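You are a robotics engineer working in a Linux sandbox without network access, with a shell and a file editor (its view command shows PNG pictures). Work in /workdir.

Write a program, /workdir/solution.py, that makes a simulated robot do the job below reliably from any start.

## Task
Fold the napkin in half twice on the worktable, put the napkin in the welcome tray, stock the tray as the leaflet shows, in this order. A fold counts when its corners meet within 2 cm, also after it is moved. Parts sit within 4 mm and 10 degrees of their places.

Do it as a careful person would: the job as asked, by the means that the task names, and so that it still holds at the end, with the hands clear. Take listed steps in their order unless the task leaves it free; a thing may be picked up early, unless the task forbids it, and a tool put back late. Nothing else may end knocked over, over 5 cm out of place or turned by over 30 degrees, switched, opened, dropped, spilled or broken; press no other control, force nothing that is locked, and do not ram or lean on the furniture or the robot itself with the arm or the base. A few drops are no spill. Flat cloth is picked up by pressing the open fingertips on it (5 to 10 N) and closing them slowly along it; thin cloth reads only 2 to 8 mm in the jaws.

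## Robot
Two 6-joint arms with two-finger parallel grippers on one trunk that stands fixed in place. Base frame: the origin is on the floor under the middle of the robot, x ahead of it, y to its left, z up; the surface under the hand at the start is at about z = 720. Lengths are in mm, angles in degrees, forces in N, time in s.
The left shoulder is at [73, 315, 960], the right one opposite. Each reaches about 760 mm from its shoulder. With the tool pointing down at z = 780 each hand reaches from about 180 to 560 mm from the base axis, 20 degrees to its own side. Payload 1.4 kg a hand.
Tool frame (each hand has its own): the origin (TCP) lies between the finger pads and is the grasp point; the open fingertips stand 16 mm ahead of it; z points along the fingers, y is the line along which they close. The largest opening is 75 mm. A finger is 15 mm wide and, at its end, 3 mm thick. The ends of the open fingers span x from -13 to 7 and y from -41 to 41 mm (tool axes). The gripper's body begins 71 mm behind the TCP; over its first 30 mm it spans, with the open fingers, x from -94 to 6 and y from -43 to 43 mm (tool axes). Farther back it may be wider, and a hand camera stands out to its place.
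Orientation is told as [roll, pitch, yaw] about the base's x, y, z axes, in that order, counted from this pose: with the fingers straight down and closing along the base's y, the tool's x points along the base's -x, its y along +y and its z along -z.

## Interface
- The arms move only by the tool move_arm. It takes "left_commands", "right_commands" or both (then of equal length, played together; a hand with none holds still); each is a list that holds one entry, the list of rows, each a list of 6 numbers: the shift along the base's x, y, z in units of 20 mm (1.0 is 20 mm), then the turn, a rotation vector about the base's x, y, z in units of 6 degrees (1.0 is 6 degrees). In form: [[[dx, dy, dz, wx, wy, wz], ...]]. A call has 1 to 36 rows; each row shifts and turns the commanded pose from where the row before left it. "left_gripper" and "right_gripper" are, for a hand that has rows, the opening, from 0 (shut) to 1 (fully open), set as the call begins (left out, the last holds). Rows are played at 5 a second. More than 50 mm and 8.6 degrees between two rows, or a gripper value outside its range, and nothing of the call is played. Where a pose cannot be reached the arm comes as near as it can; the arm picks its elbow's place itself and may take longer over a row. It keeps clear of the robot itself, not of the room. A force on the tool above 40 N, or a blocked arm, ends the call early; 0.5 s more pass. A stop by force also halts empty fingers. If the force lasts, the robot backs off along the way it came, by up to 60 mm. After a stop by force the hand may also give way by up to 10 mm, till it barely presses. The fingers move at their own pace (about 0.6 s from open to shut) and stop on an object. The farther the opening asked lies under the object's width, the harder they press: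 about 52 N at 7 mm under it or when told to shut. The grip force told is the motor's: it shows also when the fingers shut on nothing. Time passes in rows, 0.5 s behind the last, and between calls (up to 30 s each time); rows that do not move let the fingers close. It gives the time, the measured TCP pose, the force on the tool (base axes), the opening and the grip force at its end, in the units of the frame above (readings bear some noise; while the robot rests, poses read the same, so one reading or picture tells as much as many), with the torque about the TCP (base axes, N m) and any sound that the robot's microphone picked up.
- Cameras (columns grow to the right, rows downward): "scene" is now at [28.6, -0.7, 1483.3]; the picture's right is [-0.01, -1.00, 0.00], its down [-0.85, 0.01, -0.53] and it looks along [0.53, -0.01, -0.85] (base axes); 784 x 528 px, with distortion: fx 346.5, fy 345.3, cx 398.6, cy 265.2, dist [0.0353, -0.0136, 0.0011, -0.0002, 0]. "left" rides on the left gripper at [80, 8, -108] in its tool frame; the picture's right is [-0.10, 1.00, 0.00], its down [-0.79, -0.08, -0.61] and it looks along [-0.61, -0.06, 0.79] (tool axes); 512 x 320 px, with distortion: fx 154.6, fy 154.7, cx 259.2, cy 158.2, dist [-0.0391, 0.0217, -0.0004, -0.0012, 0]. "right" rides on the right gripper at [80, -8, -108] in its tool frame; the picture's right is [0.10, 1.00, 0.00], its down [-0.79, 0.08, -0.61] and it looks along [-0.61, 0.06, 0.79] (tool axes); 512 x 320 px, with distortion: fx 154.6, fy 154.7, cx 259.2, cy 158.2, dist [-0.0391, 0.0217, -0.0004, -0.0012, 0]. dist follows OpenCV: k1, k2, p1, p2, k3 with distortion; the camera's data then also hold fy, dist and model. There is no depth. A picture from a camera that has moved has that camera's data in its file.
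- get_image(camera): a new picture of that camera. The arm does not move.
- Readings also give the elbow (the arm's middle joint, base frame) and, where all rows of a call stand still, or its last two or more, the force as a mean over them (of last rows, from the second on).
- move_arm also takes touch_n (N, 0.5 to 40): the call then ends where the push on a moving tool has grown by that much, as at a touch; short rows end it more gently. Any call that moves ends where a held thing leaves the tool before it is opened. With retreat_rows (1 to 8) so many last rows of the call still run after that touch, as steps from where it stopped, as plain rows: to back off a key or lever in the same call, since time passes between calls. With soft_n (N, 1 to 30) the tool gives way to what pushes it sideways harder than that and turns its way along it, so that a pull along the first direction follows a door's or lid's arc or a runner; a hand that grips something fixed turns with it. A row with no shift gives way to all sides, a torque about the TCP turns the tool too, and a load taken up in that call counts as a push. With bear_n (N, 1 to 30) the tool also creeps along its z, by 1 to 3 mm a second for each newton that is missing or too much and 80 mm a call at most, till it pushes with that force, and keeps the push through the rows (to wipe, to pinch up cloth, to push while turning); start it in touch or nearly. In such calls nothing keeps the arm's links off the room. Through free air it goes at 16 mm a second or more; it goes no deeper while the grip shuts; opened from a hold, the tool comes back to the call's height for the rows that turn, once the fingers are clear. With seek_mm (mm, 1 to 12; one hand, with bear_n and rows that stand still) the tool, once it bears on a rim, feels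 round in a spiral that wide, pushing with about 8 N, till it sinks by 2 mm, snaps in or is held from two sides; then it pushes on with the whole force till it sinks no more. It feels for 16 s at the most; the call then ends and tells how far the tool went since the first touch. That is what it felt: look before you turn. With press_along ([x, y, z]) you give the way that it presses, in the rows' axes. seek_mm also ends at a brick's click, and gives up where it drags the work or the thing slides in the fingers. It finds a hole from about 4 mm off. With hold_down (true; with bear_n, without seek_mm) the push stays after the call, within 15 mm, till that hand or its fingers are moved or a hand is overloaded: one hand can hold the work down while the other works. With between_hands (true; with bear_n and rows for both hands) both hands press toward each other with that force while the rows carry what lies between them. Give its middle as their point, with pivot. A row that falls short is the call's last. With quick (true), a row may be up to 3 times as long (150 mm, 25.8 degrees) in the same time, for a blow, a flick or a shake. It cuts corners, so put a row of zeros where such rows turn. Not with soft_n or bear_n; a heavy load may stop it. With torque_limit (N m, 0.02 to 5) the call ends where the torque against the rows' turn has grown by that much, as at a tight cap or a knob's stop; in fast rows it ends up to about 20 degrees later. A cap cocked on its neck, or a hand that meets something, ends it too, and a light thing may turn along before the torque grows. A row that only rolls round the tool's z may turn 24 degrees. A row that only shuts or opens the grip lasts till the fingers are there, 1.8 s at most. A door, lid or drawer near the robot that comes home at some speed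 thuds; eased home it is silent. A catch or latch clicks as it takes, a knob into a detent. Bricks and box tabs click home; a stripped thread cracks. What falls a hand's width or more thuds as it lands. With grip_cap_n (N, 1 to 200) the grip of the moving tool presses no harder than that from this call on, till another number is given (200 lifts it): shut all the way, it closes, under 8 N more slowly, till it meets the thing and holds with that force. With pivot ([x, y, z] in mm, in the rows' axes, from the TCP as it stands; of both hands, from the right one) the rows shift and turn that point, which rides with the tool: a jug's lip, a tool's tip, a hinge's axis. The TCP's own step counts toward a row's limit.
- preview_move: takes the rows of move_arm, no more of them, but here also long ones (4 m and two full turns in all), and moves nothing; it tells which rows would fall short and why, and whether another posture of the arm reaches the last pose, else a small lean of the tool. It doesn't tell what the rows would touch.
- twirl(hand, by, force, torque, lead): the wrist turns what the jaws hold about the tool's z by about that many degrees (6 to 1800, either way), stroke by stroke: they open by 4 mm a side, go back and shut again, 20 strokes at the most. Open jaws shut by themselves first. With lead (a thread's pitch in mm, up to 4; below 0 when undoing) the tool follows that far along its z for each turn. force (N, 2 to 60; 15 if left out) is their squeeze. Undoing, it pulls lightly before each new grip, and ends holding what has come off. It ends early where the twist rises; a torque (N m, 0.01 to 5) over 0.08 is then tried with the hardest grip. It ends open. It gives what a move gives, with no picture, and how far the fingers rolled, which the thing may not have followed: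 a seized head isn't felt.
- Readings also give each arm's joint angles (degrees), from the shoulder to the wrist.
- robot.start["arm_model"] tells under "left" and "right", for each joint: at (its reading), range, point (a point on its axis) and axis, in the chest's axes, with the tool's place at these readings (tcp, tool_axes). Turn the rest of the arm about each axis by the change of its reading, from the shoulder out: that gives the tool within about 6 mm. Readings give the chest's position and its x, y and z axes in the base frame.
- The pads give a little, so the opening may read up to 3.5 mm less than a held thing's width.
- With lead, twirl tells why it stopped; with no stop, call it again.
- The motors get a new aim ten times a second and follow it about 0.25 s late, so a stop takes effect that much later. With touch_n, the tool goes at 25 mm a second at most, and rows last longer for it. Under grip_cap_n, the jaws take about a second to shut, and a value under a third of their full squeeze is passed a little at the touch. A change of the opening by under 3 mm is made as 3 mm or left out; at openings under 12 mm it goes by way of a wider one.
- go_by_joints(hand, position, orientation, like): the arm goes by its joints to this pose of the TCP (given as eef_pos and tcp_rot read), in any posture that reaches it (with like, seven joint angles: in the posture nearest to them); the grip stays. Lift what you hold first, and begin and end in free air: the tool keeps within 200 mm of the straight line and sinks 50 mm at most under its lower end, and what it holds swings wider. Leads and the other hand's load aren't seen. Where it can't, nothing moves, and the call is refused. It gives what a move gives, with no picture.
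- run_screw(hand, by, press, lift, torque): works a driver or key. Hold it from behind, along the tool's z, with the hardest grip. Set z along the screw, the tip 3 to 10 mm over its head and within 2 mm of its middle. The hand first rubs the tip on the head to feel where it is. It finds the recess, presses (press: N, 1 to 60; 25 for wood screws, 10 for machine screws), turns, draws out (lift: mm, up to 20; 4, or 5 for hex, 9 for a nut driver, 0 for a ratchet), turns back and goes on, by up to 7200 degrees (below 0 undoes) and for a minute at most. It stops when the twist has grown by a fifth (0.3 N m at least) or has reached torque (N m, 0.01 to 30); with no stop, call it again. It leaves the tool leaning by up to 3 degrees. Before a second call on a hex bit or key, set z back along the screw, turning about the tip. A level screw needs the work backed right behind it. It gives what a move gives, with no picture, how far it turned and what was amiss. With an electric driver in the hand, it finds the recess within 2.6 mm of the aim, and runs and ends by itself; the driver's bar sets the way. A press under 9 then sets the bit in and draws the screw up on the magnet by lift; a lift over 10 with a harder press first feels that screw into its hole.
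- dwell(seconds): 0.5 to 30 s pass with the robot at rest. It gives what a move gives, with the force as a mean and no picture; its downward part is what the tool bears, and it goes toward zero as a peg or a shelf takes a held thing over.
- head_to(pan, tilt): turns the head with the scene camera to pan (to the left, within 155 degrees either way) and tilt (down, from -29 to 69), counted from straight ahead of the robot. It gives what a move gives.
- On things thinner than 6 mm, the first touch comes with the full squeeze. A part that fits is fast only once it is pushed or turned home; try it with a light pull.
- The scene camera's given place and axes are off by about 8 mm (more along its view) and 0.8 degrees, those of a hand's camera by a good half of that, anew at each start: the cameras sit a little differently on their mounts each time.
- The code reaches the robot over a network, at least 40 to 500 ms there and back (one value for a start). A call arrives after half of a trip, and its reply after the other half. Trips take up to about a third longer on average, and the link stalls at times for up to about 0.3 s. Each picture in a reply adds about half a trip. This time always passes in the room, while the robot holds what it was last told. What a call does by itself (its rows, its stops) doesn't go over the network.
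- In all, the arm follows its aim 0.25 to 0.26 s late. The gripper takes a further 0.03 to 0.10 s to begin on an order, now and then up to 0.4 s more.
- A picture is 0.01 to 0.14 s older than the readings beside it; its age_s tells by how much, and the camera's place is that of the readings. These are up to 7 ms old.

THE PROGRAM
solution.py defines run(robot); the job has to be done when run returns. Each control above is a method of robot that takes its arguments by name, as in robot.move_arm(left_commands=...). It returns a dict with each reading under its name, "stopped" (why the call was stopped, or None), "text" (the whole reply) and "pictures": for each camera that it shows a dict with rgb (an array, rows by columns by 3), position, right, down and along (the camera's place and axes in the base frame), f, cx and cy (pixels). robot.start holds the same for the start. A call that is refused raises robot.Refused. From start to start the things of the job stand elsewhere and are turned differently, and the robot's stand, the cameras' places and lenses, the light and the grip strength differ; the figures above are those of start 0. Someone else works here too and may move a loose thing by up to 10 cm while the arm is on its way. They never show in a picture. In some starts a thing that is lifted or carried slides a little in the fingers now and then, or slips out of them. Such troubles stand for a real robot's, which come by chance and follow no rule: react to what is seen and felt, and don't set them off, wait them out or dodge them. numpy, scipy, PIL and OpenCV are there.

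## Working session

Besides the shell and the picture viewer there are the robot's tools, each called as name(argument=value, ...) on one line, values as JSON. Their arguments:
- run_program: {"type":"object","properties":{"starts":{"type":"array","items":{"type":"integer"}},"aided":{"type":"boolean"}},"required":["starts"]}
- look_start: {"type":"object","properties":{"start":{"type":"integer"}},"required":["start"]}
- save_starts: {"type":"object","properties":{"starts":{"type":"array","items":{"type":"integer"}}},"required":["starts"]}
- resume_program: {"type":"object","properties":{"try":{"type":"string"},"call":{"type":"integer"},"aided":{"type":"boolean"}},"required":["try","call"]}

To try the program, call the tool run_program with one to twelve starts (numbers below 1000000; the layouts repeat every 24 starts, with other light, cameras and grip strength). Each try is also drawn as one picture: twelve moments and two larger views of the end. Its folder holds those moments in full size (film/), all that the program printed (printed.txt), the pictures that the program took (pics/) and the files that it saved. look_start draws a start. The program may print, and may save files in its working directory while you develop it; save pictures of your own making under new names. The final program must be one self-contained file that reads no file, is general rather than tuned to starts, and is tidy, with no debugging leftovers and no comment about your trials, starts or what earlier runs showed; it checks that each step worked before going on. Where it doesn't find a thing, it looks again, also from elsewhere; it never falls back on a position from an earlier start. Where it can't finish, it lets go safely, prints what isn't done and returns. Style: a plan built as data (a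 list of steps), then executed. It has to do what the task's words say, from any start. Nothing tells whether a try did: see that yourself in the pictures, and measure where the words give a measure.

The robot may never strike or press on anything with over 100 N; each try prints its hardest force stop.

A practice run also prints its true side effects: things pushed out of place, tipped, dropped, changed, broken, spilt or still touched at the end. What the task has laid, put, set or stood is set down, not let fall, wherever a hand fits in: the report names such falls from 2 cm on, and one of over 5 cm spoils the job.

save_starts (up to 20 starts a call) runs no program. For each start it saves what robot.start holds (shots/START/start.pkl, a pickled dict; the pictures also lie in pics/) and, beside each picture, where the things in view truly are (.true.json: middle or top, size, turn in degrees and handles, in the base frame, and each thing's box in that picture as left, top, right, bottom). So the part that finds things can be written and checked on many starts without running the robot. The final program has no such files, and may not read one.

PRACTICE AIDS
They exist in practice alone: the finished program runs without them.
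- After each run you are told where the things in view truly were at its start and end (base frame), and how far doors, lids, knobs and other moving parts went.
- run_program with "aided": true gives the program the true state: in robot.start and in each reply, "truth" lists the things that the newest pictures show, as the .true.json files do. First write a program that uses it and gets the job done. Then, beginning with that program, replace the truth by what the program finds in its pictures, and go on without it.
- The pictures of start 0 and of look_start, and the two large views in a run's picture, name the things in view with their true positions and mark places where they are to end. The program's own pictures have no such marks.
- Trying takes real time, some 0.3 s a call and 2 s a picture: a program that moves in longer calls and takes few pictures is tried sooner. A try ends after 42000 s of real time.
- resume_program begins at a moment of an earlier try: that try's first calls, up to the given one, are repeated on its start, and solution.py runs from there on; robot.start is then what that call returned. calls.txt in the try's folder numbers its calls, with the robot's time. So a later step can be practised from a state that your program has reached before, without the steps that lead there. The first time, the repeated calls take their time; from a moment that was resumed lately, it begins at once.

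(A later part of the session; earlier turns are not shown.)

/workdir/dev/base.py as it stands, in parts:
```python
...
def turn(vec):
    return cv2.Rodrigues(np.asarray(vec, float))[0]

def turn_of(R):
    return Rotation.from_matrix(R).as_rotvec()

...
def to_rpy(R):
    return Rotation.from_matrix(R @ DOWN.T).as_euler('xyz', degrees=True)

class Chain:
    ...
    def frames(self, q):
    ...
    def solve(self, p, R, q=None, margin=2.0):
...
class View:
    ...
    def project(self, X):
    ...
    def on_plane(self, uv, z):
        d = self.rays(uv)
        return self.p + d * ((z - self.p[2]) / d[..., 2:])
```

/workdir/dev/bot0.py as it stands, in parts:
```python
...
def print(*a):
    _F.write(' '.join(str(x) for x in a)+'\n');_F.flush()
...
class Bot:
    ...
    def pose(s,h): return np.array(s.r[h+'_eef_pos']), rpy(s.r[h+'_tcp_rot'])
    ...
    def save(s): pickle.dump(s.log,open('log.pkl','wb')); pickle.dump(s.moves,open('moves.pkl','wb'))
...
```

View /workdir/dev/a.png

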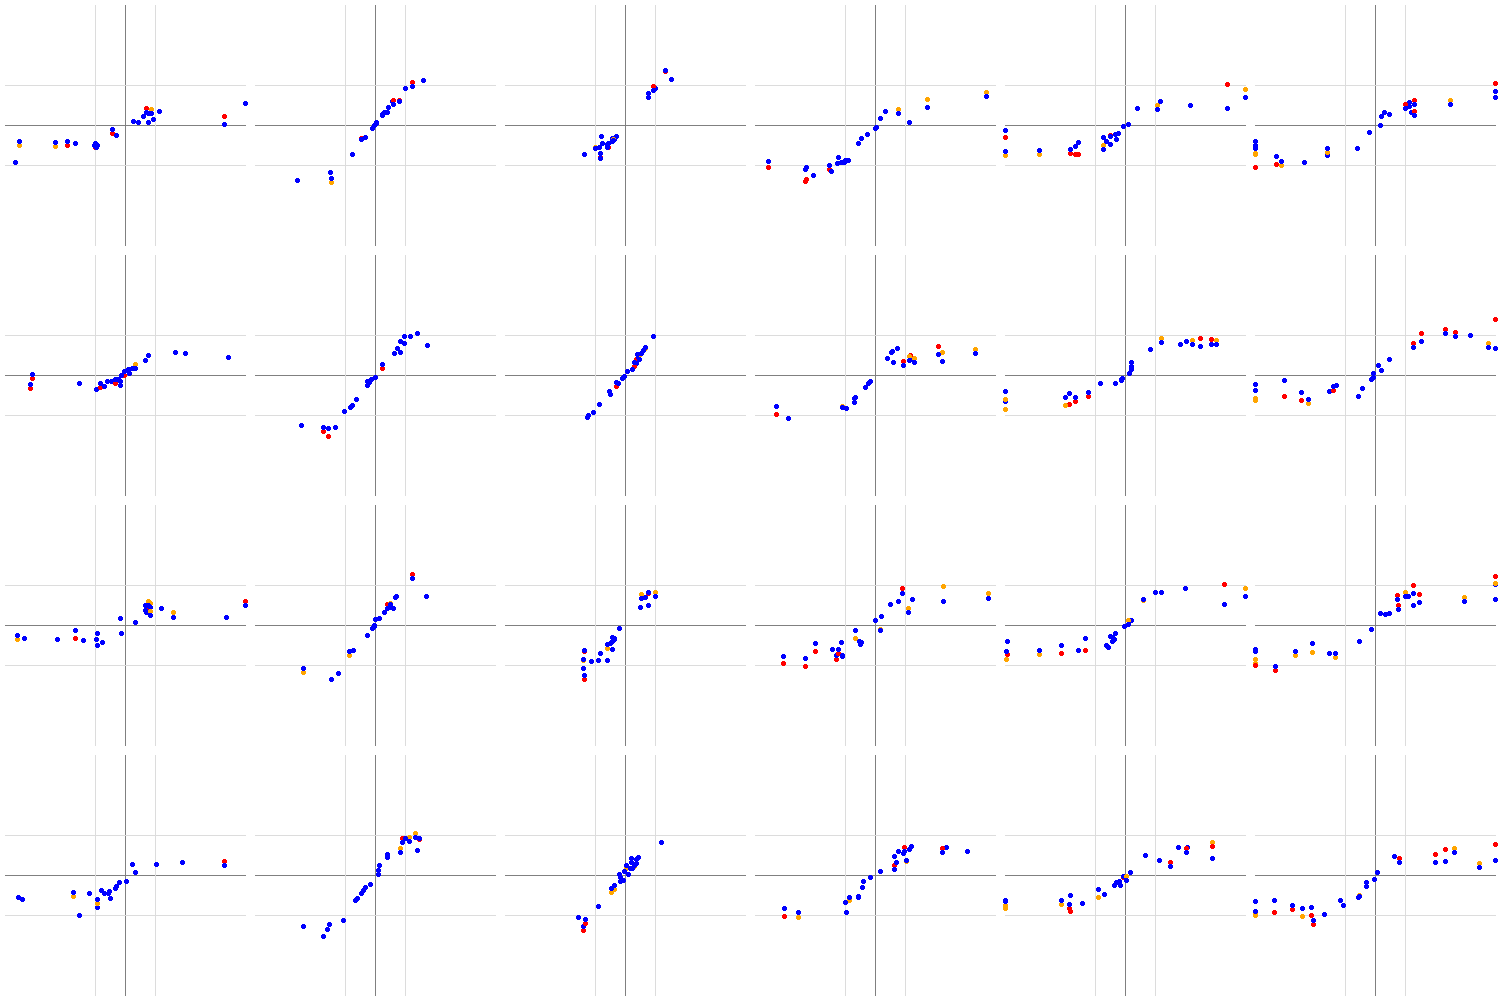

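```bash
cd /workdir
cat > dev/fric2.py <<'E'
import sys,pickle; sys.path.insert(0,'/workdir/dev')
from base import *
np.set_printoptions(precision=2,suppress=True,linewidth=170)
am=pickle.load(open('/workdir/shots/0/start.pkl','rb'))['arm_model']
C={h:Chain(am[h],np.array([0,0,960.])) for h in am}
for st in (2,8,19):
  M=pickle.load(open(f'runs/005_start{st}/moves.pkl','rb'))
  for h in C:
    m=[x for x in M if x[0]==h][2:]
    L=np.degrees([C[h].solve(*x[1],x[3])-x[3] for x in m])
    T=[]
    for x in m:
        p,R,P,A=C[h].frames(x[3]); T.append(np.cross(A,p-P)@x[4]/1000+A@x[5])
    T=np.array(T); out=[]
    for j in range(6):
        k=np.polyfit(T[:,j],L[:,j],1); out.append((k[0],k[1],np.std(L[:,j]-np.polyval(k,T[:,j])),np.std(L[:,j])))
    print(st,h,np.array(out).T.ravel())
E
python3 dev/fric2.py
cat > dev/rect.py <<'E'
import sys,pickle; sys.path.insert(0,'/workdir/dev')
from base import *
from PIL import Image
out=[]
for st in (2,8):
    L=pickle.load(open(f'runs/005_start{st}/log.pkl','rb'))
    t=[t for t in L[0]['truth'] if t['name']=='worktable'][0]['top']
    v=View(L[0]['pic'])
    X,Y=np.meshgrid(np.arange(440,-440,-1.5)+t[0],np.arange(660,-660,-1.5)+t[1],indexing='ij')
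    uv=v.project(np.stack([X,Y,0*X+720],-1)).astype(np.float32)
    im=cv2.remap(v.rgb,uv[...,0],uv[...,1],cv2.INTER_CUBIC)
    cv2.rectangle(im,(30,27),(850,560),(0,255,0),1)
    out.append(im)
Image.fromarray(np.vstack(out)).save('dev/a.png')
E
python3 dev/rect.py
```

```text
2 left [-0.62  0.79 -0.65  0.19 -1.57 -3.17 -0.1  -0.07  0.18 -0.45 -0.03 -0.03  0.34  0.76  0.42  0.72  0.46  0.93  0.37  0.84  0.81  0.74  0.49  0.96]
2 right [-0.6   0.69 -0.56  0.28  0.04 -4.06  0.05 -0.2   0.19 -0.2   0.05 -0.04  0.34  0.92  0.52  0.91  0.54  0.97  0.36  0.99  0.81  0.93  0.54  1.01]
8 left [-0.53  0.68 -0.6   0.32 -2.28 -5.44  0.03 -0.05 -0.03 -0.17  0.04  0.12  0.33  0.74  0.31  0.66  0.54  0.96  0.35  0.8   0.69  0.7   0.59  1.03]
8 right [-0.88  0.64 -0.71  0.31 -0.   -2.06 -0.32 -0.2   0.23 -0.25 -0.06 -0.49  0.32  1.01  0.53  0.97  0.53  0.97  0.4   1.05  0.9   1.    0.53  0.98]
19 left [-1.01  0.66 -0.69  0.35 -1.06 -2.52  0.07 -0.04 -0.17 -0.1  -0.05  0.05  0.31  0.74  0.36  0.69  0.61  0.93  0.4   0.81  0.81  0.73  0.62  0.95]
19 right [-0.31  0.99 -0.68  0.32 -1.58 -2.   -0.09 -0.28  0.2  -0.2   0.02 -0.11  0.28  0.89  0.48  0.93  0.59  0.93  0.29  0.99  0.86  0.96  0.62  0.94]
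```

View /workdir/dev/a.png

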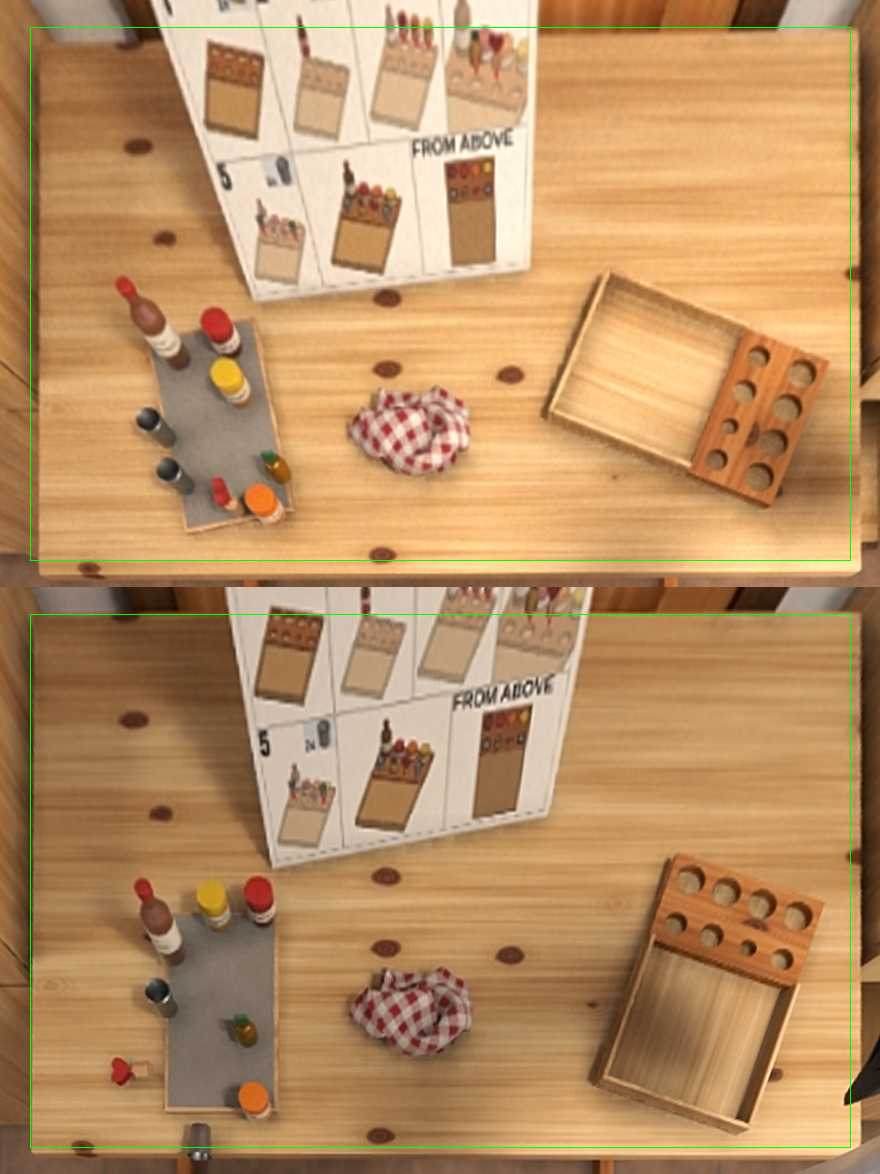

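```bash
cd /workdir; cat > dev/edge.py <<'E'
import sys,pickle; sys.path.insert(0,'/workdir/dev')
from base import *
from PIL import Image
rows=[]
for st in (2,8,19,44):
    L=pickle.load(open(f'runs/005_start{st}/log.pkl','rb'))
    t=np.array([t for t in L[0]['truth'] if t['name']=='worktable'][0]['top'])
    v=View(L[0]['pic']); row=[]
    for n,half,ln in (((-1,0),400,615),((1,0),400,615),((0,1),615,400),((0,-1),615,400)):
        n=np.array([*n,0.]);a=np.cross(n,[0,0,1])
        P=t+n*(half+np.arange(60,-60,-1.)[:,None,None])+a*np.linspace(-ln,ln,350)[None,:,None]
        uv=v.project(P).astype(np.float32)
        row.append(cv2.remap(v.rgb,uv[...,0],uv[...,1],cv2.INTER_CUBIC))
    rows.append(np.hstack(row))
Image.fromarray(np.vstack(rows)).save('dev/a.png')
E
python3 dev/edge.py
```

```text
(no output)
```

View /workdir/dev/a.png

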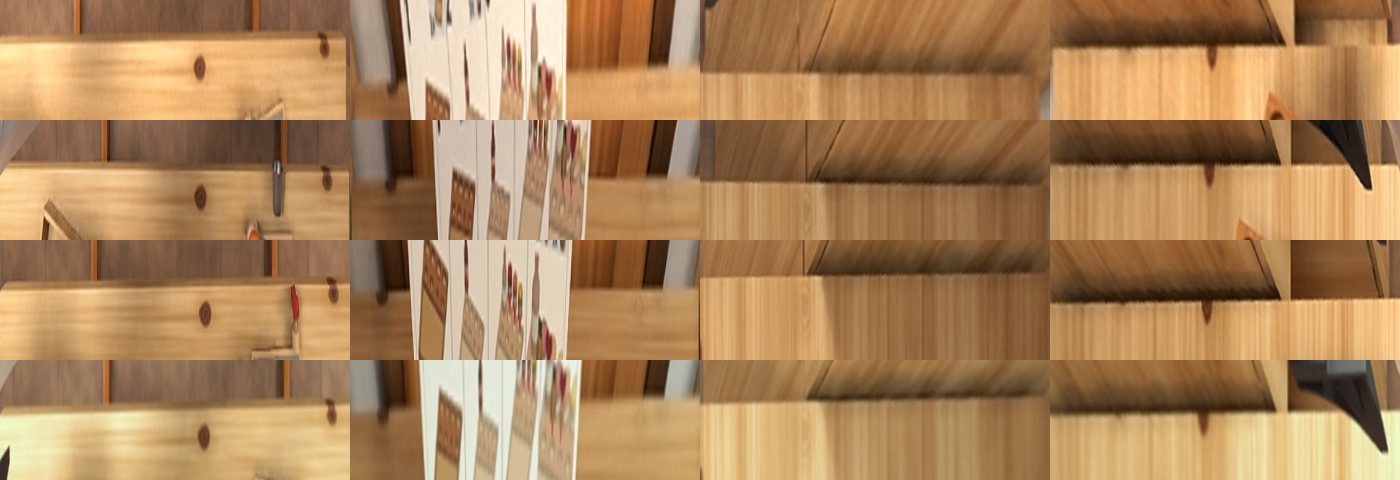

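```bash
cd /workdir; cat > dev/reg.py <<'E'
import copy
from base import *
from scipy.optimize import least_squares
TABLE_Z = 720.0
TABLE_SIZE = (800.0, 1230.0)
TABLE_THICK = 25.0

def moved(view, shift, spin):
    v = copy.copy(view)
    v.p, v.R = view.p + shift, turn(spin) @ view.R
    return v

def sample(img, uv):
    uv = uv.astype(np.float32)
    return cv2.remap(img, uv[..., 0], uv[..., 1], cv2.INTER_LINEAR, borderMode=cv2.BORDER_REPLICATE)

def inside(view, uv, pad=2):
    h, w = view.rgb.shape[:2]
    return (uv[..., 0] > pad) & (uv[..., 0] < w - 1 - pad) & (uv[..., 1] > pad) & (uv[..., 1] < h - 1 - pad)

def blur(a, s):
    return cv2.GaussianBlur(a, (0, 0), s)

def logs(rgb):
    return np.log(rgb.astype(np.float32) + 8)

def find_edge(view, middle, out, half, search):
    """Pixels on the straight edge near `middle` at which it gets darker towards `out`."""
    along = np.cross(out, [0, 0, 1.0])
    s, t = np.arange(-search, search + 1.0), np.linspace(-half, half, 90)
    light = blur(logs(view.rgb)[..., :2].mean(-1), 0.6)
    uv = view.project(middle + s[:, None, None] * out + t[None, :, None] * along)
    drop = -np.gradient(blur(sample(light, uv), 0.8), axis=0) * inside(view, uv)
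    best = (-1, None)
    for slope in np.linspace(-0.06, 0.06, 49):
        rows = np.clip(np.arange(len(s))[:, None] + np.round(slope * t).astype(int), 0, len(s) - 1)
        score = np.clip(drop[rows, np.arange(len(t))], 0, 0.06).mean(1)
        if score.max() > best[0]:
            best = (score.max(), rows[score.argmax()])
    rows = np.clip(best[1] + np.arange(-4, 5)[:, None], 0, len(s) - 1)
    w = np.maximum(drop[rows, np.arange(len(t))], 0) ** 3
    good = w.max(0) > 0.012 ** 3
    at = (w * s[rows]).sum(0)[good] / w.sum(0)[good]
    return view.project(middle + at[:, None] * out + t[good, None] * along)

def level_on_table(view):
    """The head camera's pose, corrected so that the table has its known size; and the table's middle."""
    X, Y = np.eye(3)[:2]
    deep, wide = TABLE_SIZE
    near = find_edge(view, np.array([280, 0, TABLE_Z - TABLE_THICK]), -X, 480, 120)
    x = np.median(view.on_plane(near, TABLE_Z - TABLE_THICK)[:, 0])
    right = find_edge(view, np.array([x + deep / 2, -wide / 2 - 20, TABLE_Z]), -Y, deep / 2 - 20, 220)
    y = np.median(view.on_plane(right, TABLE_Z)[:, 1])
    left = find_edge(view, np.array([x + deep / 2, y + wide, TABLE_Z]), Y, deep / 2 - 20, 50)
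    far = find_edge(view, np.array([x + deep, y + 220, TABLE_Z]), X, 180, 50)
    edges = [(near, TABLE_Z - TABLE_THICK, 0, -deep / 2, 1.0), (right, TABLE_Z, 1, -wide / 2, 1.0),
             (left, TABLE_Z, 1, wide / 2, 1.0), (far, TABLE_Z, 0, deep / 2, 3.0)]

    def misfit(a):
        v = moved(view, a[:3], np.radians(a[3:6]))
        spin = turn([0, 0, np.radians(a[8])])
        return np.concatenate([(((v.on_plane(uv, z) - [a[6], a[7], 0]) @ spin)[:, k] - at) / spread
                               for uv, z, k, at, spread in edges if len(uv)] + [a[:3] / 8, a[3:6] / 0.7, a[8:] / 0.3])
    a = np.r_[np.zeros(6), x + deep / 2, y + wide / 2, 0]
    for loss in ('soft_l1', 'cauchy'):
        a = least_squares(misfit, a, loss=loss, f_scale=1.5).x
    if DEBUG: print(a.round(1), [len(e[0]) for e in edges], np.percentile(np.abs(misfit(a)), [50, 90]).round(2))
    return moved(view, a[:3], np.radians(a[3:6])), a[6:8]
DEBUG = False
E
cat > dev/t1.py <<'E'
import sys,pickle; sys.path.insert(0,'/workdir/dev')
import reg; from reg import *
np.set_printoptions(precision=1,suppress=True,linewidth=170)
reg.DEBUG=True
for st in (2,8,19,44):
    L=pickle.load(open(f'runs/005_start{st}/log.pkl','rb'))
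    t=np.array([t for t in L[0]['truth'] if t['name']=='worktable'][0]['top']);print(st,t)
    for l in L[:4]:
        v,c=level_on_table(View(l['pic']))
E
python3 dev/t1.py
```

```text
2 [710.  45. 720.]
[ -0.   -0.   -4.4   0.5  -0.3  -0.1 701.6  41.8   0. ] [90, 80, 88, 73] [0.2 0.5]
[ -0.    0.   -4.5   0.5  -0.   -0.1 701.6  38.9   0. ] [90, 85, 90, 72] [0.2 0.5]
[  0.   -0.   -3.9   0.4  -0.4  -0.  701.5  41.3   0. ] [90, 79, 90, 71] [0.2 0.5]
[  0.   -0.   -4.6   0.5  -0.3   0.  702.6  42.1  -0. ] [90, 76, 90, 71] [0.2 0.5]
8 [ 660. -155.  720.]
[   0.    -0.    -9.2    0.1   -0.2    0.2  657.8 -158.1   -0. ] [89, 88, 90, 75] [0.2 0.5]
[  -0.    -0.    -8.7    0.3   -0.1    0.2  603.4 -154.3   -0. ] [88, 52, 87, 5] [0.1 0.3]
[   0.     0.    -8.1    0.2   -0.3    0.2  656.4 -155.7   -0. ] [89, 87, 90, 76] [0.2 0.4]
[  -0.    -0.    -8.     0.4   -0.2    0.2  656.8 -150.8   -0. ] [88, 88, 90, 74] [0.2 0.6]
19 [710. -55. 720.]
[ -0.    0.  -15.5  -0.3   0.   -0.3 590.6 -52.8   0.1] [90, 81, 81, 24] [0.2 0.8]
[ -0.    0.  -28.9   1.3   0.1  -0.  585.  142.8   0. ] [90, 18, 23, 8] [0.1 2.1]
[  0.    0.  -14.3   1.1   0.1  -0.2 594.5 -19.3   0. ] [90, 84, 81, 17] [0.4 1.2]
[ -0.   -0.  -12.7   0.5   0.1  -0.3 584.  -36.    0. ] [90, 87, 81, 11] [0.2 0.6]
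44 [ 710. -155.  720.]
[  -0.    -0.   -14.9    0.1    0.1   -0.4  700.1 -147.2    0.1] [90, 86, 90, 76] [0.2 0.5]
[ -0.   -0.   -0.3   0.8  -1.3  -0.2 614.8 155.2   0. ] [90, 28, 30, 39] [0.3 2.9]
[  -0.     0.   -14.8    0.1    0.    -0.4  703.2 -146.7    0.1] [90, 83, 90, 74] [0.2 0.6]
[  -0.     0.   -13.1    0.3    0.2   -0.3  585.4 -145.7    0.1] [90, 74, 81, 0] [0.1 0.5]
```

```bash
cd /workdir; python3 - <<'E'
s=open('dev/reg.py').read()
s=s.replace("""    best = (-1, None)
    for slope""","""    yellow = blur(sample(view.rgb[..., 1].astype(np.float32) - view.rgb[..., 2], uv), 2)
    wooden = np.clip(np.roll(yellow, 12, axis=0) / 45, 0, 1) ** 2
    best = (-1, None)
    for slope""").replace("np.clip(drop[rows, np.arange(len(t))], 0, 0.06).mean(1)","(np.clip(drop, 0, 0.06) * wooden)[rows, np.arange(len(t))].mean(1)")
s+='''

class TableMap:
    """The table top as the head camera sees it, from straight above."""
    STEP = 2.0

    def __init__(self, view, middle):
        self.origin = np.array(middle) - np.array(TABLE_SIZE) / 2
        X, Y = np.meshgrid(*[np.arange(0, n, self.STEP) for n in TABLE_SIZE], indexing='ij')
        self.points = np.stack([X + self.origin[0], Y + self.origin[1], np.full(X.shape, TABLE_Z)], -1)
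        uv = view.project(self.points)
        self.rgb = sample(view.rgb.astype(np.float32), uv)
        self.free = bare_wood(self.rgb, inside(view, uv))
        self.free[:3], self.free[-3:], self.free[:, :3], self.free[:, -3:] = 0, 0, 0, 0

def bare_wood(rgb, seen):
    L = logs(rgb)
    a, b = blur(L[..., 0] - L[..., 1], 0.8), blur(L[..., 1] - L[..., 2], 0.8)
    light = L[..., 1]
    warm = seen & (b > 0.2) & (a > -0.05) & (light > 4.0)
    if warm.sum() < 50:
        return warm
    a0, b0 = np.median(a[warm]), np.median(b[warm])
    wood = seen & (np.abs(a - a0) < 0.16) & (np.abs(b - b0) < 0.2) & (light > 3.8)
    # knots are small brown islands in the wood
    n, lab, st, _ = cv2.connectedComponentsWithStats((~wood).astype(np.uint8))
    for i in np.flatnonzero(st[:, 4] < 330):
        m = lab == i
        if i and a[m].mean() > a0 and a[m].max() < a0 + 0.6 and b[m].min() > 0.1 and seen[m].all():
            wood |= m
    return cv2.erode(wood.astype(np.uint8), np.ones((5, 5), np.uint8)) > 0

def grain(rgb, mask, fine, coarse):
    light = logs(rgb)[..., 1:].mean(-1)
    m = mask.astype(np.float32)
    mean = lambda a, s: blur(a * m, s) / (blur(m, s) + 1e-4)
    band = (mean(light, fine) - mean(light, coarse)) * m
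    return band / np.sqrt(mean(band * band, 3 * coarse) + 0.012 ** 2)

def hand_mask(view):
    dark = cv2.blur(view.rgb.max(-1), (3, 3)).astype(int) - cv2.blur(view.rgb.min(-1), (3, 3)) < 22
    return cv2.erode((~dark).astype(np.uint8), np.ones((5, 5), np.uint8))

def register(table, view, search=True):
    h = view.p[2] - TABLE_Z
    reach = min(2.3 * h, 420)
    c = ((view.p[:2] - table.origin) / table.STEP).astype(int)
    n = int(reach / table.STEP)
    box = np.s_[max(c[0] - n, 0):c[0] + n, max(c[1] - n, 0):c[1] + n]
    P, ref, free = table.points[box], table.rgb[box], table.free[box]
    near = np.linalg.norm(P[..., :2] - view.p[:2], axis=-1) < reach
    rgb, clear = view.rgb.astype(np.float32), hand_mask(view)
    soft = blur(rgb, 0.8)

    def look(v, k=1):
        uv = v.project(P[::k, ::k])
        ahead = (P[::k, ::k] - v.p) @ v.R[:, 2] > 20
        return sample(soft if k > 1 else rgb, uv), inside(v, uv) & ahead & near[::k, ::k] & (sample(clear, uv) > 0), uv

    if search:
        k, pad = 2, 6
        target = np.pad(grain(cv2.blur(ref, (2, 2))[::k, ::k], free[::k, ::k], 0.8, 4), pad)
        tcp = view.p + view.R @ [0, -3, 134.]
        tries = []
        for spin in np.radians(np.mgrid[-6:6.1:2, -6:6.1:2, -6:6.1:2].reshape(3, -1).T):
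            v = moved(view, tcp + turn(spin) @ (view.p - tcp) - view.p, spin)
            img, seen, _ = look(v, k)
            g = grain(img, seen, 0.8, 4)
            score = cv2.matchTemplate(target, np.clip(g, -2, 2), cv2.TM_CCORR)
            _, top, _, at = cv2.minMaxLoc(score)
            tries.append((top, moved(v, np.array([at[1] - pad, at[0] - pad, 0]) * k * table.STEP, np.zeros(3))))
        view = max(tries, key=lambda t: t[0])[1]
    for fine, coarse, rounds in ((2.5, 10, 5), (1.2, 5, 8)):
        for i in range(rounds):
            img, seen, uv = look(view)
            if i == 0:
                wood = bare_wood(img, seen) & free
            m = wood & seen
            a, b = grain(ref, m, fine, coarse), grain(img, m, fine, coarse)
            gx, gy = np.gradient((a + b) / 2, table.STEP)
            use = cv2.erode(m.astype(np.uint8), np.ones((3, 3), np.uint8)) > 0
            if use.sum() < 300:
                return view, 0, None
            d = (P - view.p)[use]
            n = np.c_[gx[use], gy[use], np.zeros(len(d))]
            n[:, 2] = -(n[:, 0] * d[:, 0] + n[:, 1] * d[:, 1]) / d[:, 2]
            J = np.c_[n, np.cross(d, n)]
            e = (b - a)[use]
            w = 1 / (1 + (blur((b - a) ** 2, 4)[use] / 0.4) ** 2) / (1 + e * e)
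            H = (J * w[:, None]).T @ J
            step = np.linalg.solve(H + np.diag([.3, .3, .3, 3e3, 3e3, 3e3]), J.T @ (w * e))
            view = moved(view, step[:3], step[3:])
    score = (a * b)[use].mean() / np.sqrt((a * a)[use].mean() * (b * b)[use].mean())
    register.dbg = (ref, img, a, b, m)
    return view, score, np.sqrt(np.diag(np.linalg.inv(H)) * 20)
'''
open('dev/reg.py','w').write(s)
E
cat > dev/t2.py <<'E'
import sys,pickle,time; sys.path.insert(0,'/workdir/dev')
import reg; from reg import *
np.set_printoptions(precision=1,suppress=True,linewidth=190)
reg.DEBUG=True
res={}
for st in map(int,sys.argv[1:]):
    L=pickle.load(open(f'runs/005_start{st}/log.pkl','rb'))
    t=np.array([t for t in L[0]['truth'] if t['name']=='worktable'][0]['top']);print(st,t)
    v,c=level_on_table(View(L[0]['pic'])); v=moved(v,np.r_[t[:2]-c,0],np.zeros(3)); M=TableMap(v,t[:2]); out=[]
    for l in L[4:]:
        t0=time.time();h=l['cam'];v0=View(l['pic']); v,s,sd=register(M,v0)
        p=np.array(l['r'][h+'_eef_pos']);R=rpy(l['r'][h+'_tcp_rot']);dR=v.R@v0.R.T
        pt=v.p+dR@(p-v0.p); out.append((h,l['r'],v0.p,v0.R,v.p,v.R,s,sd))
        print(h[0],p.round(),to_rpy(R).round(),'dtcp',pt-p,'drot',np.degrees(turn_of(dR)),'s %.2f'%s,None if sd is None else np.r_[sd[:3],np.degrees(sd[3:])],'%.1fs'%(time.time()-t0))
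    pickle.dump(out,open(f'dev/reg{st}.pkl','wb'))
E
python3 dev/t2.py 2 8
```

```text
2 [710.  45. 720.]
[ -0.   -0.   -4.4   0.5  -0.3  -0.1 701.6  41.8   0. ] [90, 80, 88, 73] [0.2 0.5]
r [ 396. -299.  863.] [-0. -0. -1.] dtcp [ 8.4  5.2 -3.5] drot [ 0.8  0.7 -3.4] s 0.73 [0.8 1.5 1.2 0.2 0.2 0.1] 1.7s
r [ 409. -299.  804.] [-0. -1.  0.] dtcp [ 7.9  7.5 -3.1] drot [ 0.9  0.7 -3.4] s 0.73 [0.6 1.4 0.9 0.2 0.2 0.1] 1.7s
r [ 393. -305.  791.] [ 2.  1. 79.] dtcp [ 1.3  8.  -0.8] drot [ 1.2  1.3 -3.8] s 0.59 [1.1 1.9 1.8 0.4 0.3 0.2] 1.7s
r [ 398. -296.  798.] [ -2.  -0. -78.] dtcp [ 10.4 -15.2 -10.9] drot [ 4.4 -0.5  1.6] s 0.46 [1.2 3.7 2.2 0.5 0.4 0.6] 2.1s
r [ 526. -306.  813.] [ 0. -1. -2.] dtcp [ 6.4  2.2 -4.5] drot [ 0.9  0.2 -3.7] s 0.53 [0.7 1.5 1.  0.2 0.2 0.2] 1.9s
r [ 396. -300.  785.] [ 0.  2. -0.] dtcp [ 7.3  4.1 -4.3] drot [ 0.6  0.4 -3.9] s 0.78 [0.8 1.5 1.1 0.2 0.3 0.1] 1.1s
r [ 620. -299.  833.] [ -0. -31.   1.] dtcp [ 6.   2.3 -6.2] drot [ 2.2 -0.  -3.1] s 0.53 [0.7 1.9 1.3 0.2 0.2 0.2] 1.3s
r [ 456. -499.  797.] [ -0.  -2. -29.] dtcp [ 8.7  3.9 -9.4] drot [ 0.8 -1.3 -3.7] s 0.57 [1.  3.  2.5 0.4 0.4 0.4] 1.4s
r [ 394. -120.  830.] [ 1.  2. 29.] dtcp [ 5.8  3.2 -8.3] drot [ 0.5  0.5 -3.4] s 0.78 [0.6 1.2 0.8 0.1 0.2 0.1] 1.9s
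r [ 338. -201.  820.] [-1. 19.  1.] dtcp [ 8.8 -3.  -7.2] drot [-0.5  0.1 -3.4] s 0.74 [1.  2.  1.3 0.2 0.3 0.1] 1.7s
r [ 326. -201.  825.] [  1. -19.  -0.] dtcp [13.9 -2.1  1. ] drot [ 3.3  4.4 -1.6] s 0.45 [1.2 3.3 2.9 0.4 0.5 0.3] 1.5s
r [330.  -1. 847.] [-0. -2. 39.] dtcp [ 8.  -3.4 -7.7] drot [ 0.3  0.8 -3.4] s 0.69 [0.8 1.7 1.8 0.2 0.3 0.1] 1.7s
r [337.   4. 844.] [ -1.   0. 100.] dtcp [ 2.2  0.4 -8.4] drot [-0.2  0.5 -3.7] s 0.90 [0.9 1.7 1.  0.2 0.2 0.2] 2.1s
r [321.  -4. 822.] [  0.   1. -38.] dtcp [ 7.2 -5.5 -7.5] drot [-0.4  0.8 -3.1] s 0.61 [0.6 2.  1.8 0.2 0.3 0.2] 1.7s
l [390. 299. 918.] [-1.  2. -1.] dtcp [ 4.2 -1.4 -3.4] drot [ 0.6  0.8 -2.4] s 0.93 [0.9 1.1 1.  0.1 0.2 0. ] 1.8s
l [407. 299. 914.] [ 2.  0. 79.] dtcp [-2.1 -1.9 -4.7] drot [ 0.5  1.1 -2.5] s 0.77 [1.3 1.6 1.2 0.2 0.2 0.1] 2.3s
l [401. 306. 918.] [ -2.  -0. -78.] dtcp [ 5.3 -6.2 -3.9] drot [ 1.   0.7 -2. ] s 0.84 [1.8 1.7 1.5 0.3 0.3 0.1] 1.9s
l [498. 293. 931.] [  0. -11.  -2.] dtcp [ 2.3 -2.8 -4. ] drot [ 1.1  0.9 -2.4] s 0.89 [1.1 1.2 1.1 0.1 0.2 0.1] 2.1s
l [332. 134. 892.] [  0.   2. -30.] dtcp [ 7.8  0.7 -5. ] drot [ 1.5  0.1 -2.3] s 0.82 [1.  1.5 1.8 0.2 0.3 0.1] 1.5s
l [333.  99. 832.] [  0.  -2. -30.] dtcp [ 8.4  1.6 -3.9] drot [ 1.7 -0.1 -2.2] s 0.83 [0.7 1.4 1.6 0.2 0.3 0.1] 1.5s
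l [325.   1. 816.] [  1.  -0. -99.] dtcp [ 7.5 -3.8 -3. ] drot [ 3.  -0.4 -1.7] s 0.59 [1.6 2.  1.8 0.3 0.4 0.3] 1.6s
l [332.  -3. 816.] [-0.  0. 18.] dtcp [ 6.2  3.7 -5.4] drot [ 2.9 -0.1 -2.1] s 0.70 [0.4 1.5 1.1 0.1 0.2 0.1] 1.8s
8 [ 660. -155.  720.]
[   0.     0.    -9.1    0.1   -0.2    0.2  657.7 -157.9   -0. ] [89, 88, 90, 75] [0.2 0.4]
r [ 396. -300.  866.] [-0.  0. -1.] dtcp [ 2.7  2.3 -4.6] drot [ 0.5 -6.2 -1.4] s 0.81 [0.6 1.1 0.6 0.1 0.1 0.1] 2.4s
r [ 409. -298.  804.] [ 0. -1.  0.] dtcp [ 3.4  1.5 -3.6] drot [ 0.6 -6.3 -1.3] s 0.69 [0.5 1.  0.7 0.1 0.1 0.1] 2.5s
r [ 395. -304.  788.] [ 2.  0. 79.] dtcp [ 1.3  4.9 -0.4] drot [ 1.1 -5.6 -1.7] s 0.67 [0.7 1.5 0.5 0.2 0.1 0.2] 2.5s
r [ 394. -296.  796.] [ -3.   0. -78.] dtcp [ 1.5 -1.8 -0.3] drot [-0.2 -5.9 -1.1] s 0.67 [0.6 1.3 0.6 0.2 0.1 0.2] 2.6s
r [ 528. -306.  817.] [ 1. -1. -2.] dtcp [ 10.3  -5.1 -11.4] drot [ 0.5 -5.2 -2.6] s 0.80 [0.6 1.3 0.7 0.1 0.2 0.2] 3.0s
r [ 398. -294.  787.] [1. 2. 0.] dtcp [ 3.5 -0.2 -4.4] drot [ 0.8 -6.1 -1.6] s 0.71 [0.5 1.  0.8 0.1 0.2 0.1] 2.3s
r [ 614. -296.  830.] [ -0. -31.   0.] dtcp [0.3 1.4 6.9] drot [ 1.1 -5.4 -1. ] s 0.90 [0.5 2.3 1.2 0.2 0.2 0.3] 2.6s
r [ 460. -503.  802.] [ -1.  -1. -29.] dtcp [ 2.1 -6.1 -4.3] drot [-1.5 -5.6 -1.6] s 0.74 [0.4 0.7 0.7 0.1 0.1 0.1] 2.0s
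r [ 395. -122.  827.] [ 1.  2. 29.] dtcp [ 0.3  8.4 -7. ] drot [ 2.3 -4.8 -1.7] s 0.92 [0.4 1.  0.8 0.1 0.1 0.1] 1.9s
r [ 336. -199.  818.] [-1. 19.  1.] dtcp [  1.9   7.1 -13.4] drot [ 1.2 -6.2 -1.6] s 0.80 [0.6 1.1 0.7 0.1 0.2 0.1] 1.6s
r [ 327. -202.  826.] [  1. -19.  -1.] dtcp [3.  6.6 2.6] drot [ 2.6 -5.5 -1.2] s 0.76 [0.4 1.4 0.9 0.1 0.2 0.1] 1.6s
r [328.   2. 846.] [-0. -2. 39.] dtcp [-2.5 12.4 -9.7] drot [ 3.2 -3.9 -1.7] s 0.88 [0.5 1.3 1.3 0.2 0.2 0.1] 2.1s
r [337.   3. 844.] [ -1.   0. 100.] dtcp [-5.1 12.5 -8.8] drot [ 3.6 -3.1 -1.9] s 0.81 [1.  1.6 1.2 0.3 0.2 0.1] 2.5s
r [321.  -2. 826.] [ -0.   1. -38.] dtcp [-2.9  9.  -5.5] drot [ 2.7 -4.2 -1.3] s 0.77 [0.9 1.5 1.6 0.2 0.3 0.1] 2.1s
l [390. 296. 922.] [-1.  1. -1.] dtcp [ 4.6 -0.1 -4.1] drot [-0.7  4.3 -0.9] s 0.90 [0.9 1.3 1.  0.2 0.2 0.1] 1.6s
l [406. 300. 914.] [ 2.  0. 80.] dtcp [-4.6 -3.6 -6.6] drot [-1.4  4.6 -1. ] s 0.90 [1.1 1.7 1.  0.2 0.2 0.2] 2.3s
l [400. 306. 917.] [ -2.  -0. -78.] dtcp [ 5.4 -5.6 -8.2] drot [-0.3  4.2 -0.5] s 0.90 [0.9 1.2 0.7 0.1 0.1 0.1] 1.8s
l [498. 294. 932.] [  0. -11.  -2.] dtcp [ 0.4 -0.6 -8.4] drot [-0.5  4.5 -1.1] s 0.94 [0.8 1.6 1.3 0.2 0.2 0.1] 1.9s
l [332. 135. 892.] [  0.   2. -30.] dtcp [10.5 11.4 -4.4] drot [ 2.1  3.7 -0.8] s 0.89 [1.  1.1 1.1 0.1 0.2 0.1] 1.9s
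l [329.  96. 830.] [  0.  -2. -30.] dtcp [11.4 14.8 -2.4] drot [ 2.7  3.5 -0.7] s 0.84 [0.9 1.1 1.1 0.1 0.2 0.1] 1.8s
l [329.   1. 817.] [  1.  -0. -99.] dtcp [14.4 11.9 -5.3] drot [ 3.8  2.4 -0.5] s 0.87 [1.1 1.1 0.8 0.2 0.2 0.1] 2.0s
l [333.  -0. 816.] [-0.  0. 18.] dtcp [ 8.5 19.8 -4.8] drot [ 3.6  3.  -1.1] s 0.88 [0.5 1.  0.9 0.1 0.2 0.1] 1.3s
```

```bash
cd /workdir; python3 dev/t2.py 19 44 > dev/o.txt; cat > dev/t3.py <<'E'
import sys,pickle,time; sys.path.insert(0,'/workdir/dev')
from reg import *
np.set_printoptions(precision=1,suppress=True,linewidth=190)
am=pickle.load(open('/workdir/shots/0/start.pkl','rb'))['arm_model']
C={h:Chain(am[h],np.array([0,0,960.])) for h in am}
def grav(c,q):
    p,R,P,A=c.frames(q)
    M=[(P[1]+P[2])/2,P[2],(P[2]+P[3])/2,P[3],P[4],p-R[:,2]*100-R[:,0]*44];m=[1.0,.5,.5,.4,.4,.9];first=[1,1,2,2,3,5]
    return np.array([sum(np.cross(x-P[j],[0,0,-9.81e-3*w])@A[j] for x,w,f in zip(M,m,first) if f>=j) for j in range(6)])
for st in (2,8,19,44):
  D=pickle.load(open(f'dev/reg{st}.pkl','rb'))
  for h in ('right','left'):
    d=[x for x in D if x[0]==h and x[6]>0.55]; c=C[h]
    Q=[c.solve(np.array(x[1][h+'_eef_pos']),rpy(x[1][h+'_tcp_rot']),np.radians(x[1][h+'_joint angles'])[JOINTS],0) for x in d]
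    G=[grav(c,q) for q in Q]
    for mode in (0,1,2):
        def f(a,raw=False):
            r=[]
            for x,q,g in zip(d,Q,G):
                p0,R0=c.pose(q); lp=R0.T@(x[2]-p0); lR=R0.T@x[3]
                p,R=c.pose(q+np.radians(a[:6]+(mode==2)*a[15:21]*g))
                R=R@turn(np.radians(a[12:15])*(mode>0))
                cp=p+R@(lp+a[6:9]); cR=R@turn(np.radians(a[9:12]))@lR
                w=turn_of(x[5]@cR.T); e=x[4]-cp+np.cross(w,p-cp)
                r.append(np.r_[e/1.5,np.degrees(w)/.25])
            if raw: return np.array(r)*[1.5,1.5,1.5,.25,.25,.25]
            return np.r_[np.ravel(r),a[:6]/3,a[6:9]/3,a[9:12]/.4,a[12:15]/3,a[15:21]/.5]
        a=least_squares(f,np.zeros(21),loss='soft_l1').x
        r=f(a,True);print(st,h[0],mode,len(d),'rms',np.sqrt((r**2).mean(0)),'q',a[:6],'cam',a[6:12],'tool',a[12:15],(a[15:21]*10) if mode==2 else '')
E
python3 dev/t3.py
```

```text
2 r 0 10 rms [1.7 5.2 2.  0.2 0.5 0.2] q [-0.3  1.9 -0.8 -0.2 -0.7  3.1] cam [-5.8 -1.  -2.2 -0.2 -0.5  0.1] tool [0. 0. 0.] 
2 r 1 10 rms [1.7 5.2 2.  0.2 0.5 0.2] q [-0.3  1.9 -0.8 -0.1 -0.6  1.6] cam [-6.6  0.2 -2.4 -0.  -0.2  0. ] tool [-0.2 -0.4  1.5] 
2 r 2 10 rms [1.9 5.  1.8 0.2 0.6 0.2] q [-0.3  1.4 -1.2 -0.  -0.6  1.7] cam [-6.9  0.3 -2.  -0.  -0.1  0. ] tool [-0.2 -0.4  1.5] [-0.   0.3  1.2  2.   0.2 -0. ]
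2 l 0 8 rms [3.  3.1 0.9 0.8 0.1 0.3] q [ 0.6  1.2 -1.3  1.   1.1 -1.7] cam [-3.2  1.9  2.4 -0.1  0.  -0. ] tool [0. 0. 0.] 
2 l 1 8 rms [3.  3.1 0.9 0.8 0.1 0.3] q [ 0.6  1.2 -1.3  1.   1.1 -1.6] cam [-3.2  2.   2.4 -0.1 -0.  -0.1] tool [0.  0.  0.1] 
2 l 2 8 rms [2.9 3.1 0.7 0.8 0.1 0.3] q [ 0.6  1.5 -1.6  0.9  1.1 -1.6] cam [-3.2  2.   2.2 -0.1 -0.  -0.1] tool [0.  0.  0.1] [-0.  -0.3  0.7  1.9 -0.1 -0. ]
8 r 0 14 rms [4.7 4.  3.1 0.7 0.3 0.4] q [  0.4  -2.1   6.5 -10.   -0.2   1.9] cam [ 1.  -1.6 -8.8 -0.1 -0.3  0.1] tool [0. 0. 0.] 
8 r 1 14 rms [4.7 4.  3.1 0.7 0.3 0.4] q [ 0.5 -2.   6.5 -9.9 -0.1  0.7] cam [ 0.6 -0.6 -9.1  0.  -0.1  0. ] tool [-0.1 -0.3  1.3] 
8 r 2 14 rms [3.2 4.5 2.9 0.6 0.3 0.4] q [ 0.4 -4.6  4.8 -8.7 -0.1  0.7] cam [-0.8 -0.3 -2.3  0.  -0.1  0. ] tool [-0.1 -0.5  1.2] [-0.   1.5  4.2 -0.6 -0.   0. ]
8 l 0 8 rms [ 2.1 11.4  2.9  0.5  0.2  0.2] q [-1.6  3.9 -3.8  4.3 -0.2 -2.5] cam [-5.5  3.4 -1.7 -0.2 -0.1 -0.1] tool [0. 0. 0.] 
8 l 1 8 rms [ 2.1 11.5  2.9  0.5  0.2  0.2] q [-1.6  3.9 -3.8  4.2 -0.2 -2.4] cam [-5.3  3.8 -1.7 -0.1 -0.1 -0.1] tool [-0.2  0.1  0.1] 
8 l 2 8 rms [ 1.8 11.5  1.9  0.6  0.2  0.2] q [-1.6  5.7 -4.4  3.9 -0.3 -2.4] cam [-4.8  3.9 -2.3 -0.1 -0.1 -0.1] tool [-0.2  0.1  0.2] [ 0.  -2.   1.6  4.1 -0.3 -0. ]
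19 r 0 13 rms [2.3 3.8 1.8 0.9 0.6 0.4] q [-0.3  1.2 -0.6  0.1 -0.4  3. ] cam [-4.1 -0.9  1.3 -0.6  0.   0.1] tool [0. 0. 0.] 
19 r 1 13 rms [2.3 3.8 1.8 0.9 0.6 0.4] q [-0.3  1.2 -0.5  0.1 -0.2  1.9] cam [-3.9  0.8  1.3 -0.  -0.   0. ] tool [-0.7  0.2  1.2] 
19 r 2 13 rms [2.2 3.8 1.4 0.9 0.6 0.4] q [-0.3  2.5 -1.9  0.1 -0.2  2. ] cam [-3.8  1.   0.9 -0.  -0.1  0. ] tool [-0.8  0.   1.1] [ 0.  -1.1  2.8 -1.1  0.  -0. ]
19 l 0 8 rms [3.  1.  3.1 0.5 0.2 0.3] q [ 0.5 -2.4  2.6 -2.8 -0.7 -2.8] cam [ 4.1 -0.3  3.4 -0.3 -0.6  0. ] tool [0. 0. 0.] 
19 l 1 8 rms [2.9 1.  3.  0.5 0.2 0.3] q [ 0.5 -2.3  2.3 -2.6 -0.8 -1.9] cam [ 2.9  0.8  2.9 -0.   0.1 -0. ] tool [-0.4 -0.8  0.9] 
19 l 2 8 rms [2.8 0.9 1.6 0.5 0.4 0.3] q [ 0.5 -4.7  2.  -1.8 -0.7 -1.9] cam [ 2.8  0.7  6.1 -0.   0.1 -0. ] tool [-0.3 -0.9  0.9] [ 0.   2.5 -0.4 -1.3 -0.1 -0. ]
44 r 0 9 rms [1.4 5.7 2.3 0.5 0.6 0.3] q [ 1.1  0.4  1.3 -3.3  3.5  0.3] cam [-1.8 -0.9 -2.4 -1.   0.5  0. ] tool [0. 0. 0.] 
44 r 1 9 rms [1.3 5.7 2.3 0.5 0.7 0.3] q [ 1.3  0.2  1.8 -3.9  4.4  0.6] cam [-0.4  1.1 -2.3 -0.1 -0.  -0. ] tool [-1.8  1.  -0.1] 
44 r 2 9 rms [1.4 5.6 3.  0.4 0.5 0.3] q [ 1.4  1.3  0.6 -3.9  4.4  0.5] cam [-0.3  0.7 -2.1 -0.1 -0.  -0. ] tool [-1.8  1.1  0.1] [-0.  -1.2  2.7  0.  -0.6  0. ]
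44 l 0 8 rms [3.  1.7 1.9 0.6 0.2 0.3] q [ 0.8 -0.9  1.4 -2.2 -0.1  0.2] cam [-3.4 -1.9  5.1 -0.1 -0.6  0.1] tool [0. 0. 0.] 
44 l 1 8 rms [3.  1.7 1.9 0.6 0.2 0.3] q [ 0.7 -0.9  1.3 -1.9 -0.1  0.5] cam [-4.4 -1.5  4.7  0.  -0.   0. ] tool [-0.2 -0.7  0.4] 
44 l 2 8 rms [2.9 1.6 1.  0.5 0.3 0.3] q [ 0.8 -2.7  1.7 -1.2 -0.   0.6] cam [-5.  -1.5  8.2  0.  -0.   0. ] tool [-0.2 -0.8  0.4] [ 0.   1.8 -1.8 -0.7 -0.3 -0. ]
```

```bash
cd /workdir
python3 - <<'E'
from PIL import Image
d='runs/004_start18/pics/'
W=Image.new('RGB',(1560,900))
W.paste(Image.open(d+'006_right.png').crop((130,120,390,270)).resize((780,450),Image.LANCZOS).point(lambda v:255*(v/255)**.6),(0,0))
W.paste(Image.open(d+'058_right.png').crop((190,110,320,200)).resize((650,450),Image.LANCZOS).point(lambda v:255*(v/255)**.6),(780,0))
W.paste(Image.open(d+'052_right.png').crop((190,110,320,230)).resize((487,450),Image.LANCZOS).point(lambda v:255*(v/255)**.6),(0,450))
W.paste(Image.open(d+'056_scene.png').crop((260,150,560,400)).resize((540,450),Image.LANCZOS).point(lambda v:255*(v/255)**.6),(490,450))
W.paste(Image.open('shots/10/pics/000_scene.png').crop((0,230,140,380)).resize((420,450),Image.LANCZOS).point(lambda v:255*(v/255)**.6),(1040,450))
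W.save('dev/a.png')
E
```

```text
(no output)
```

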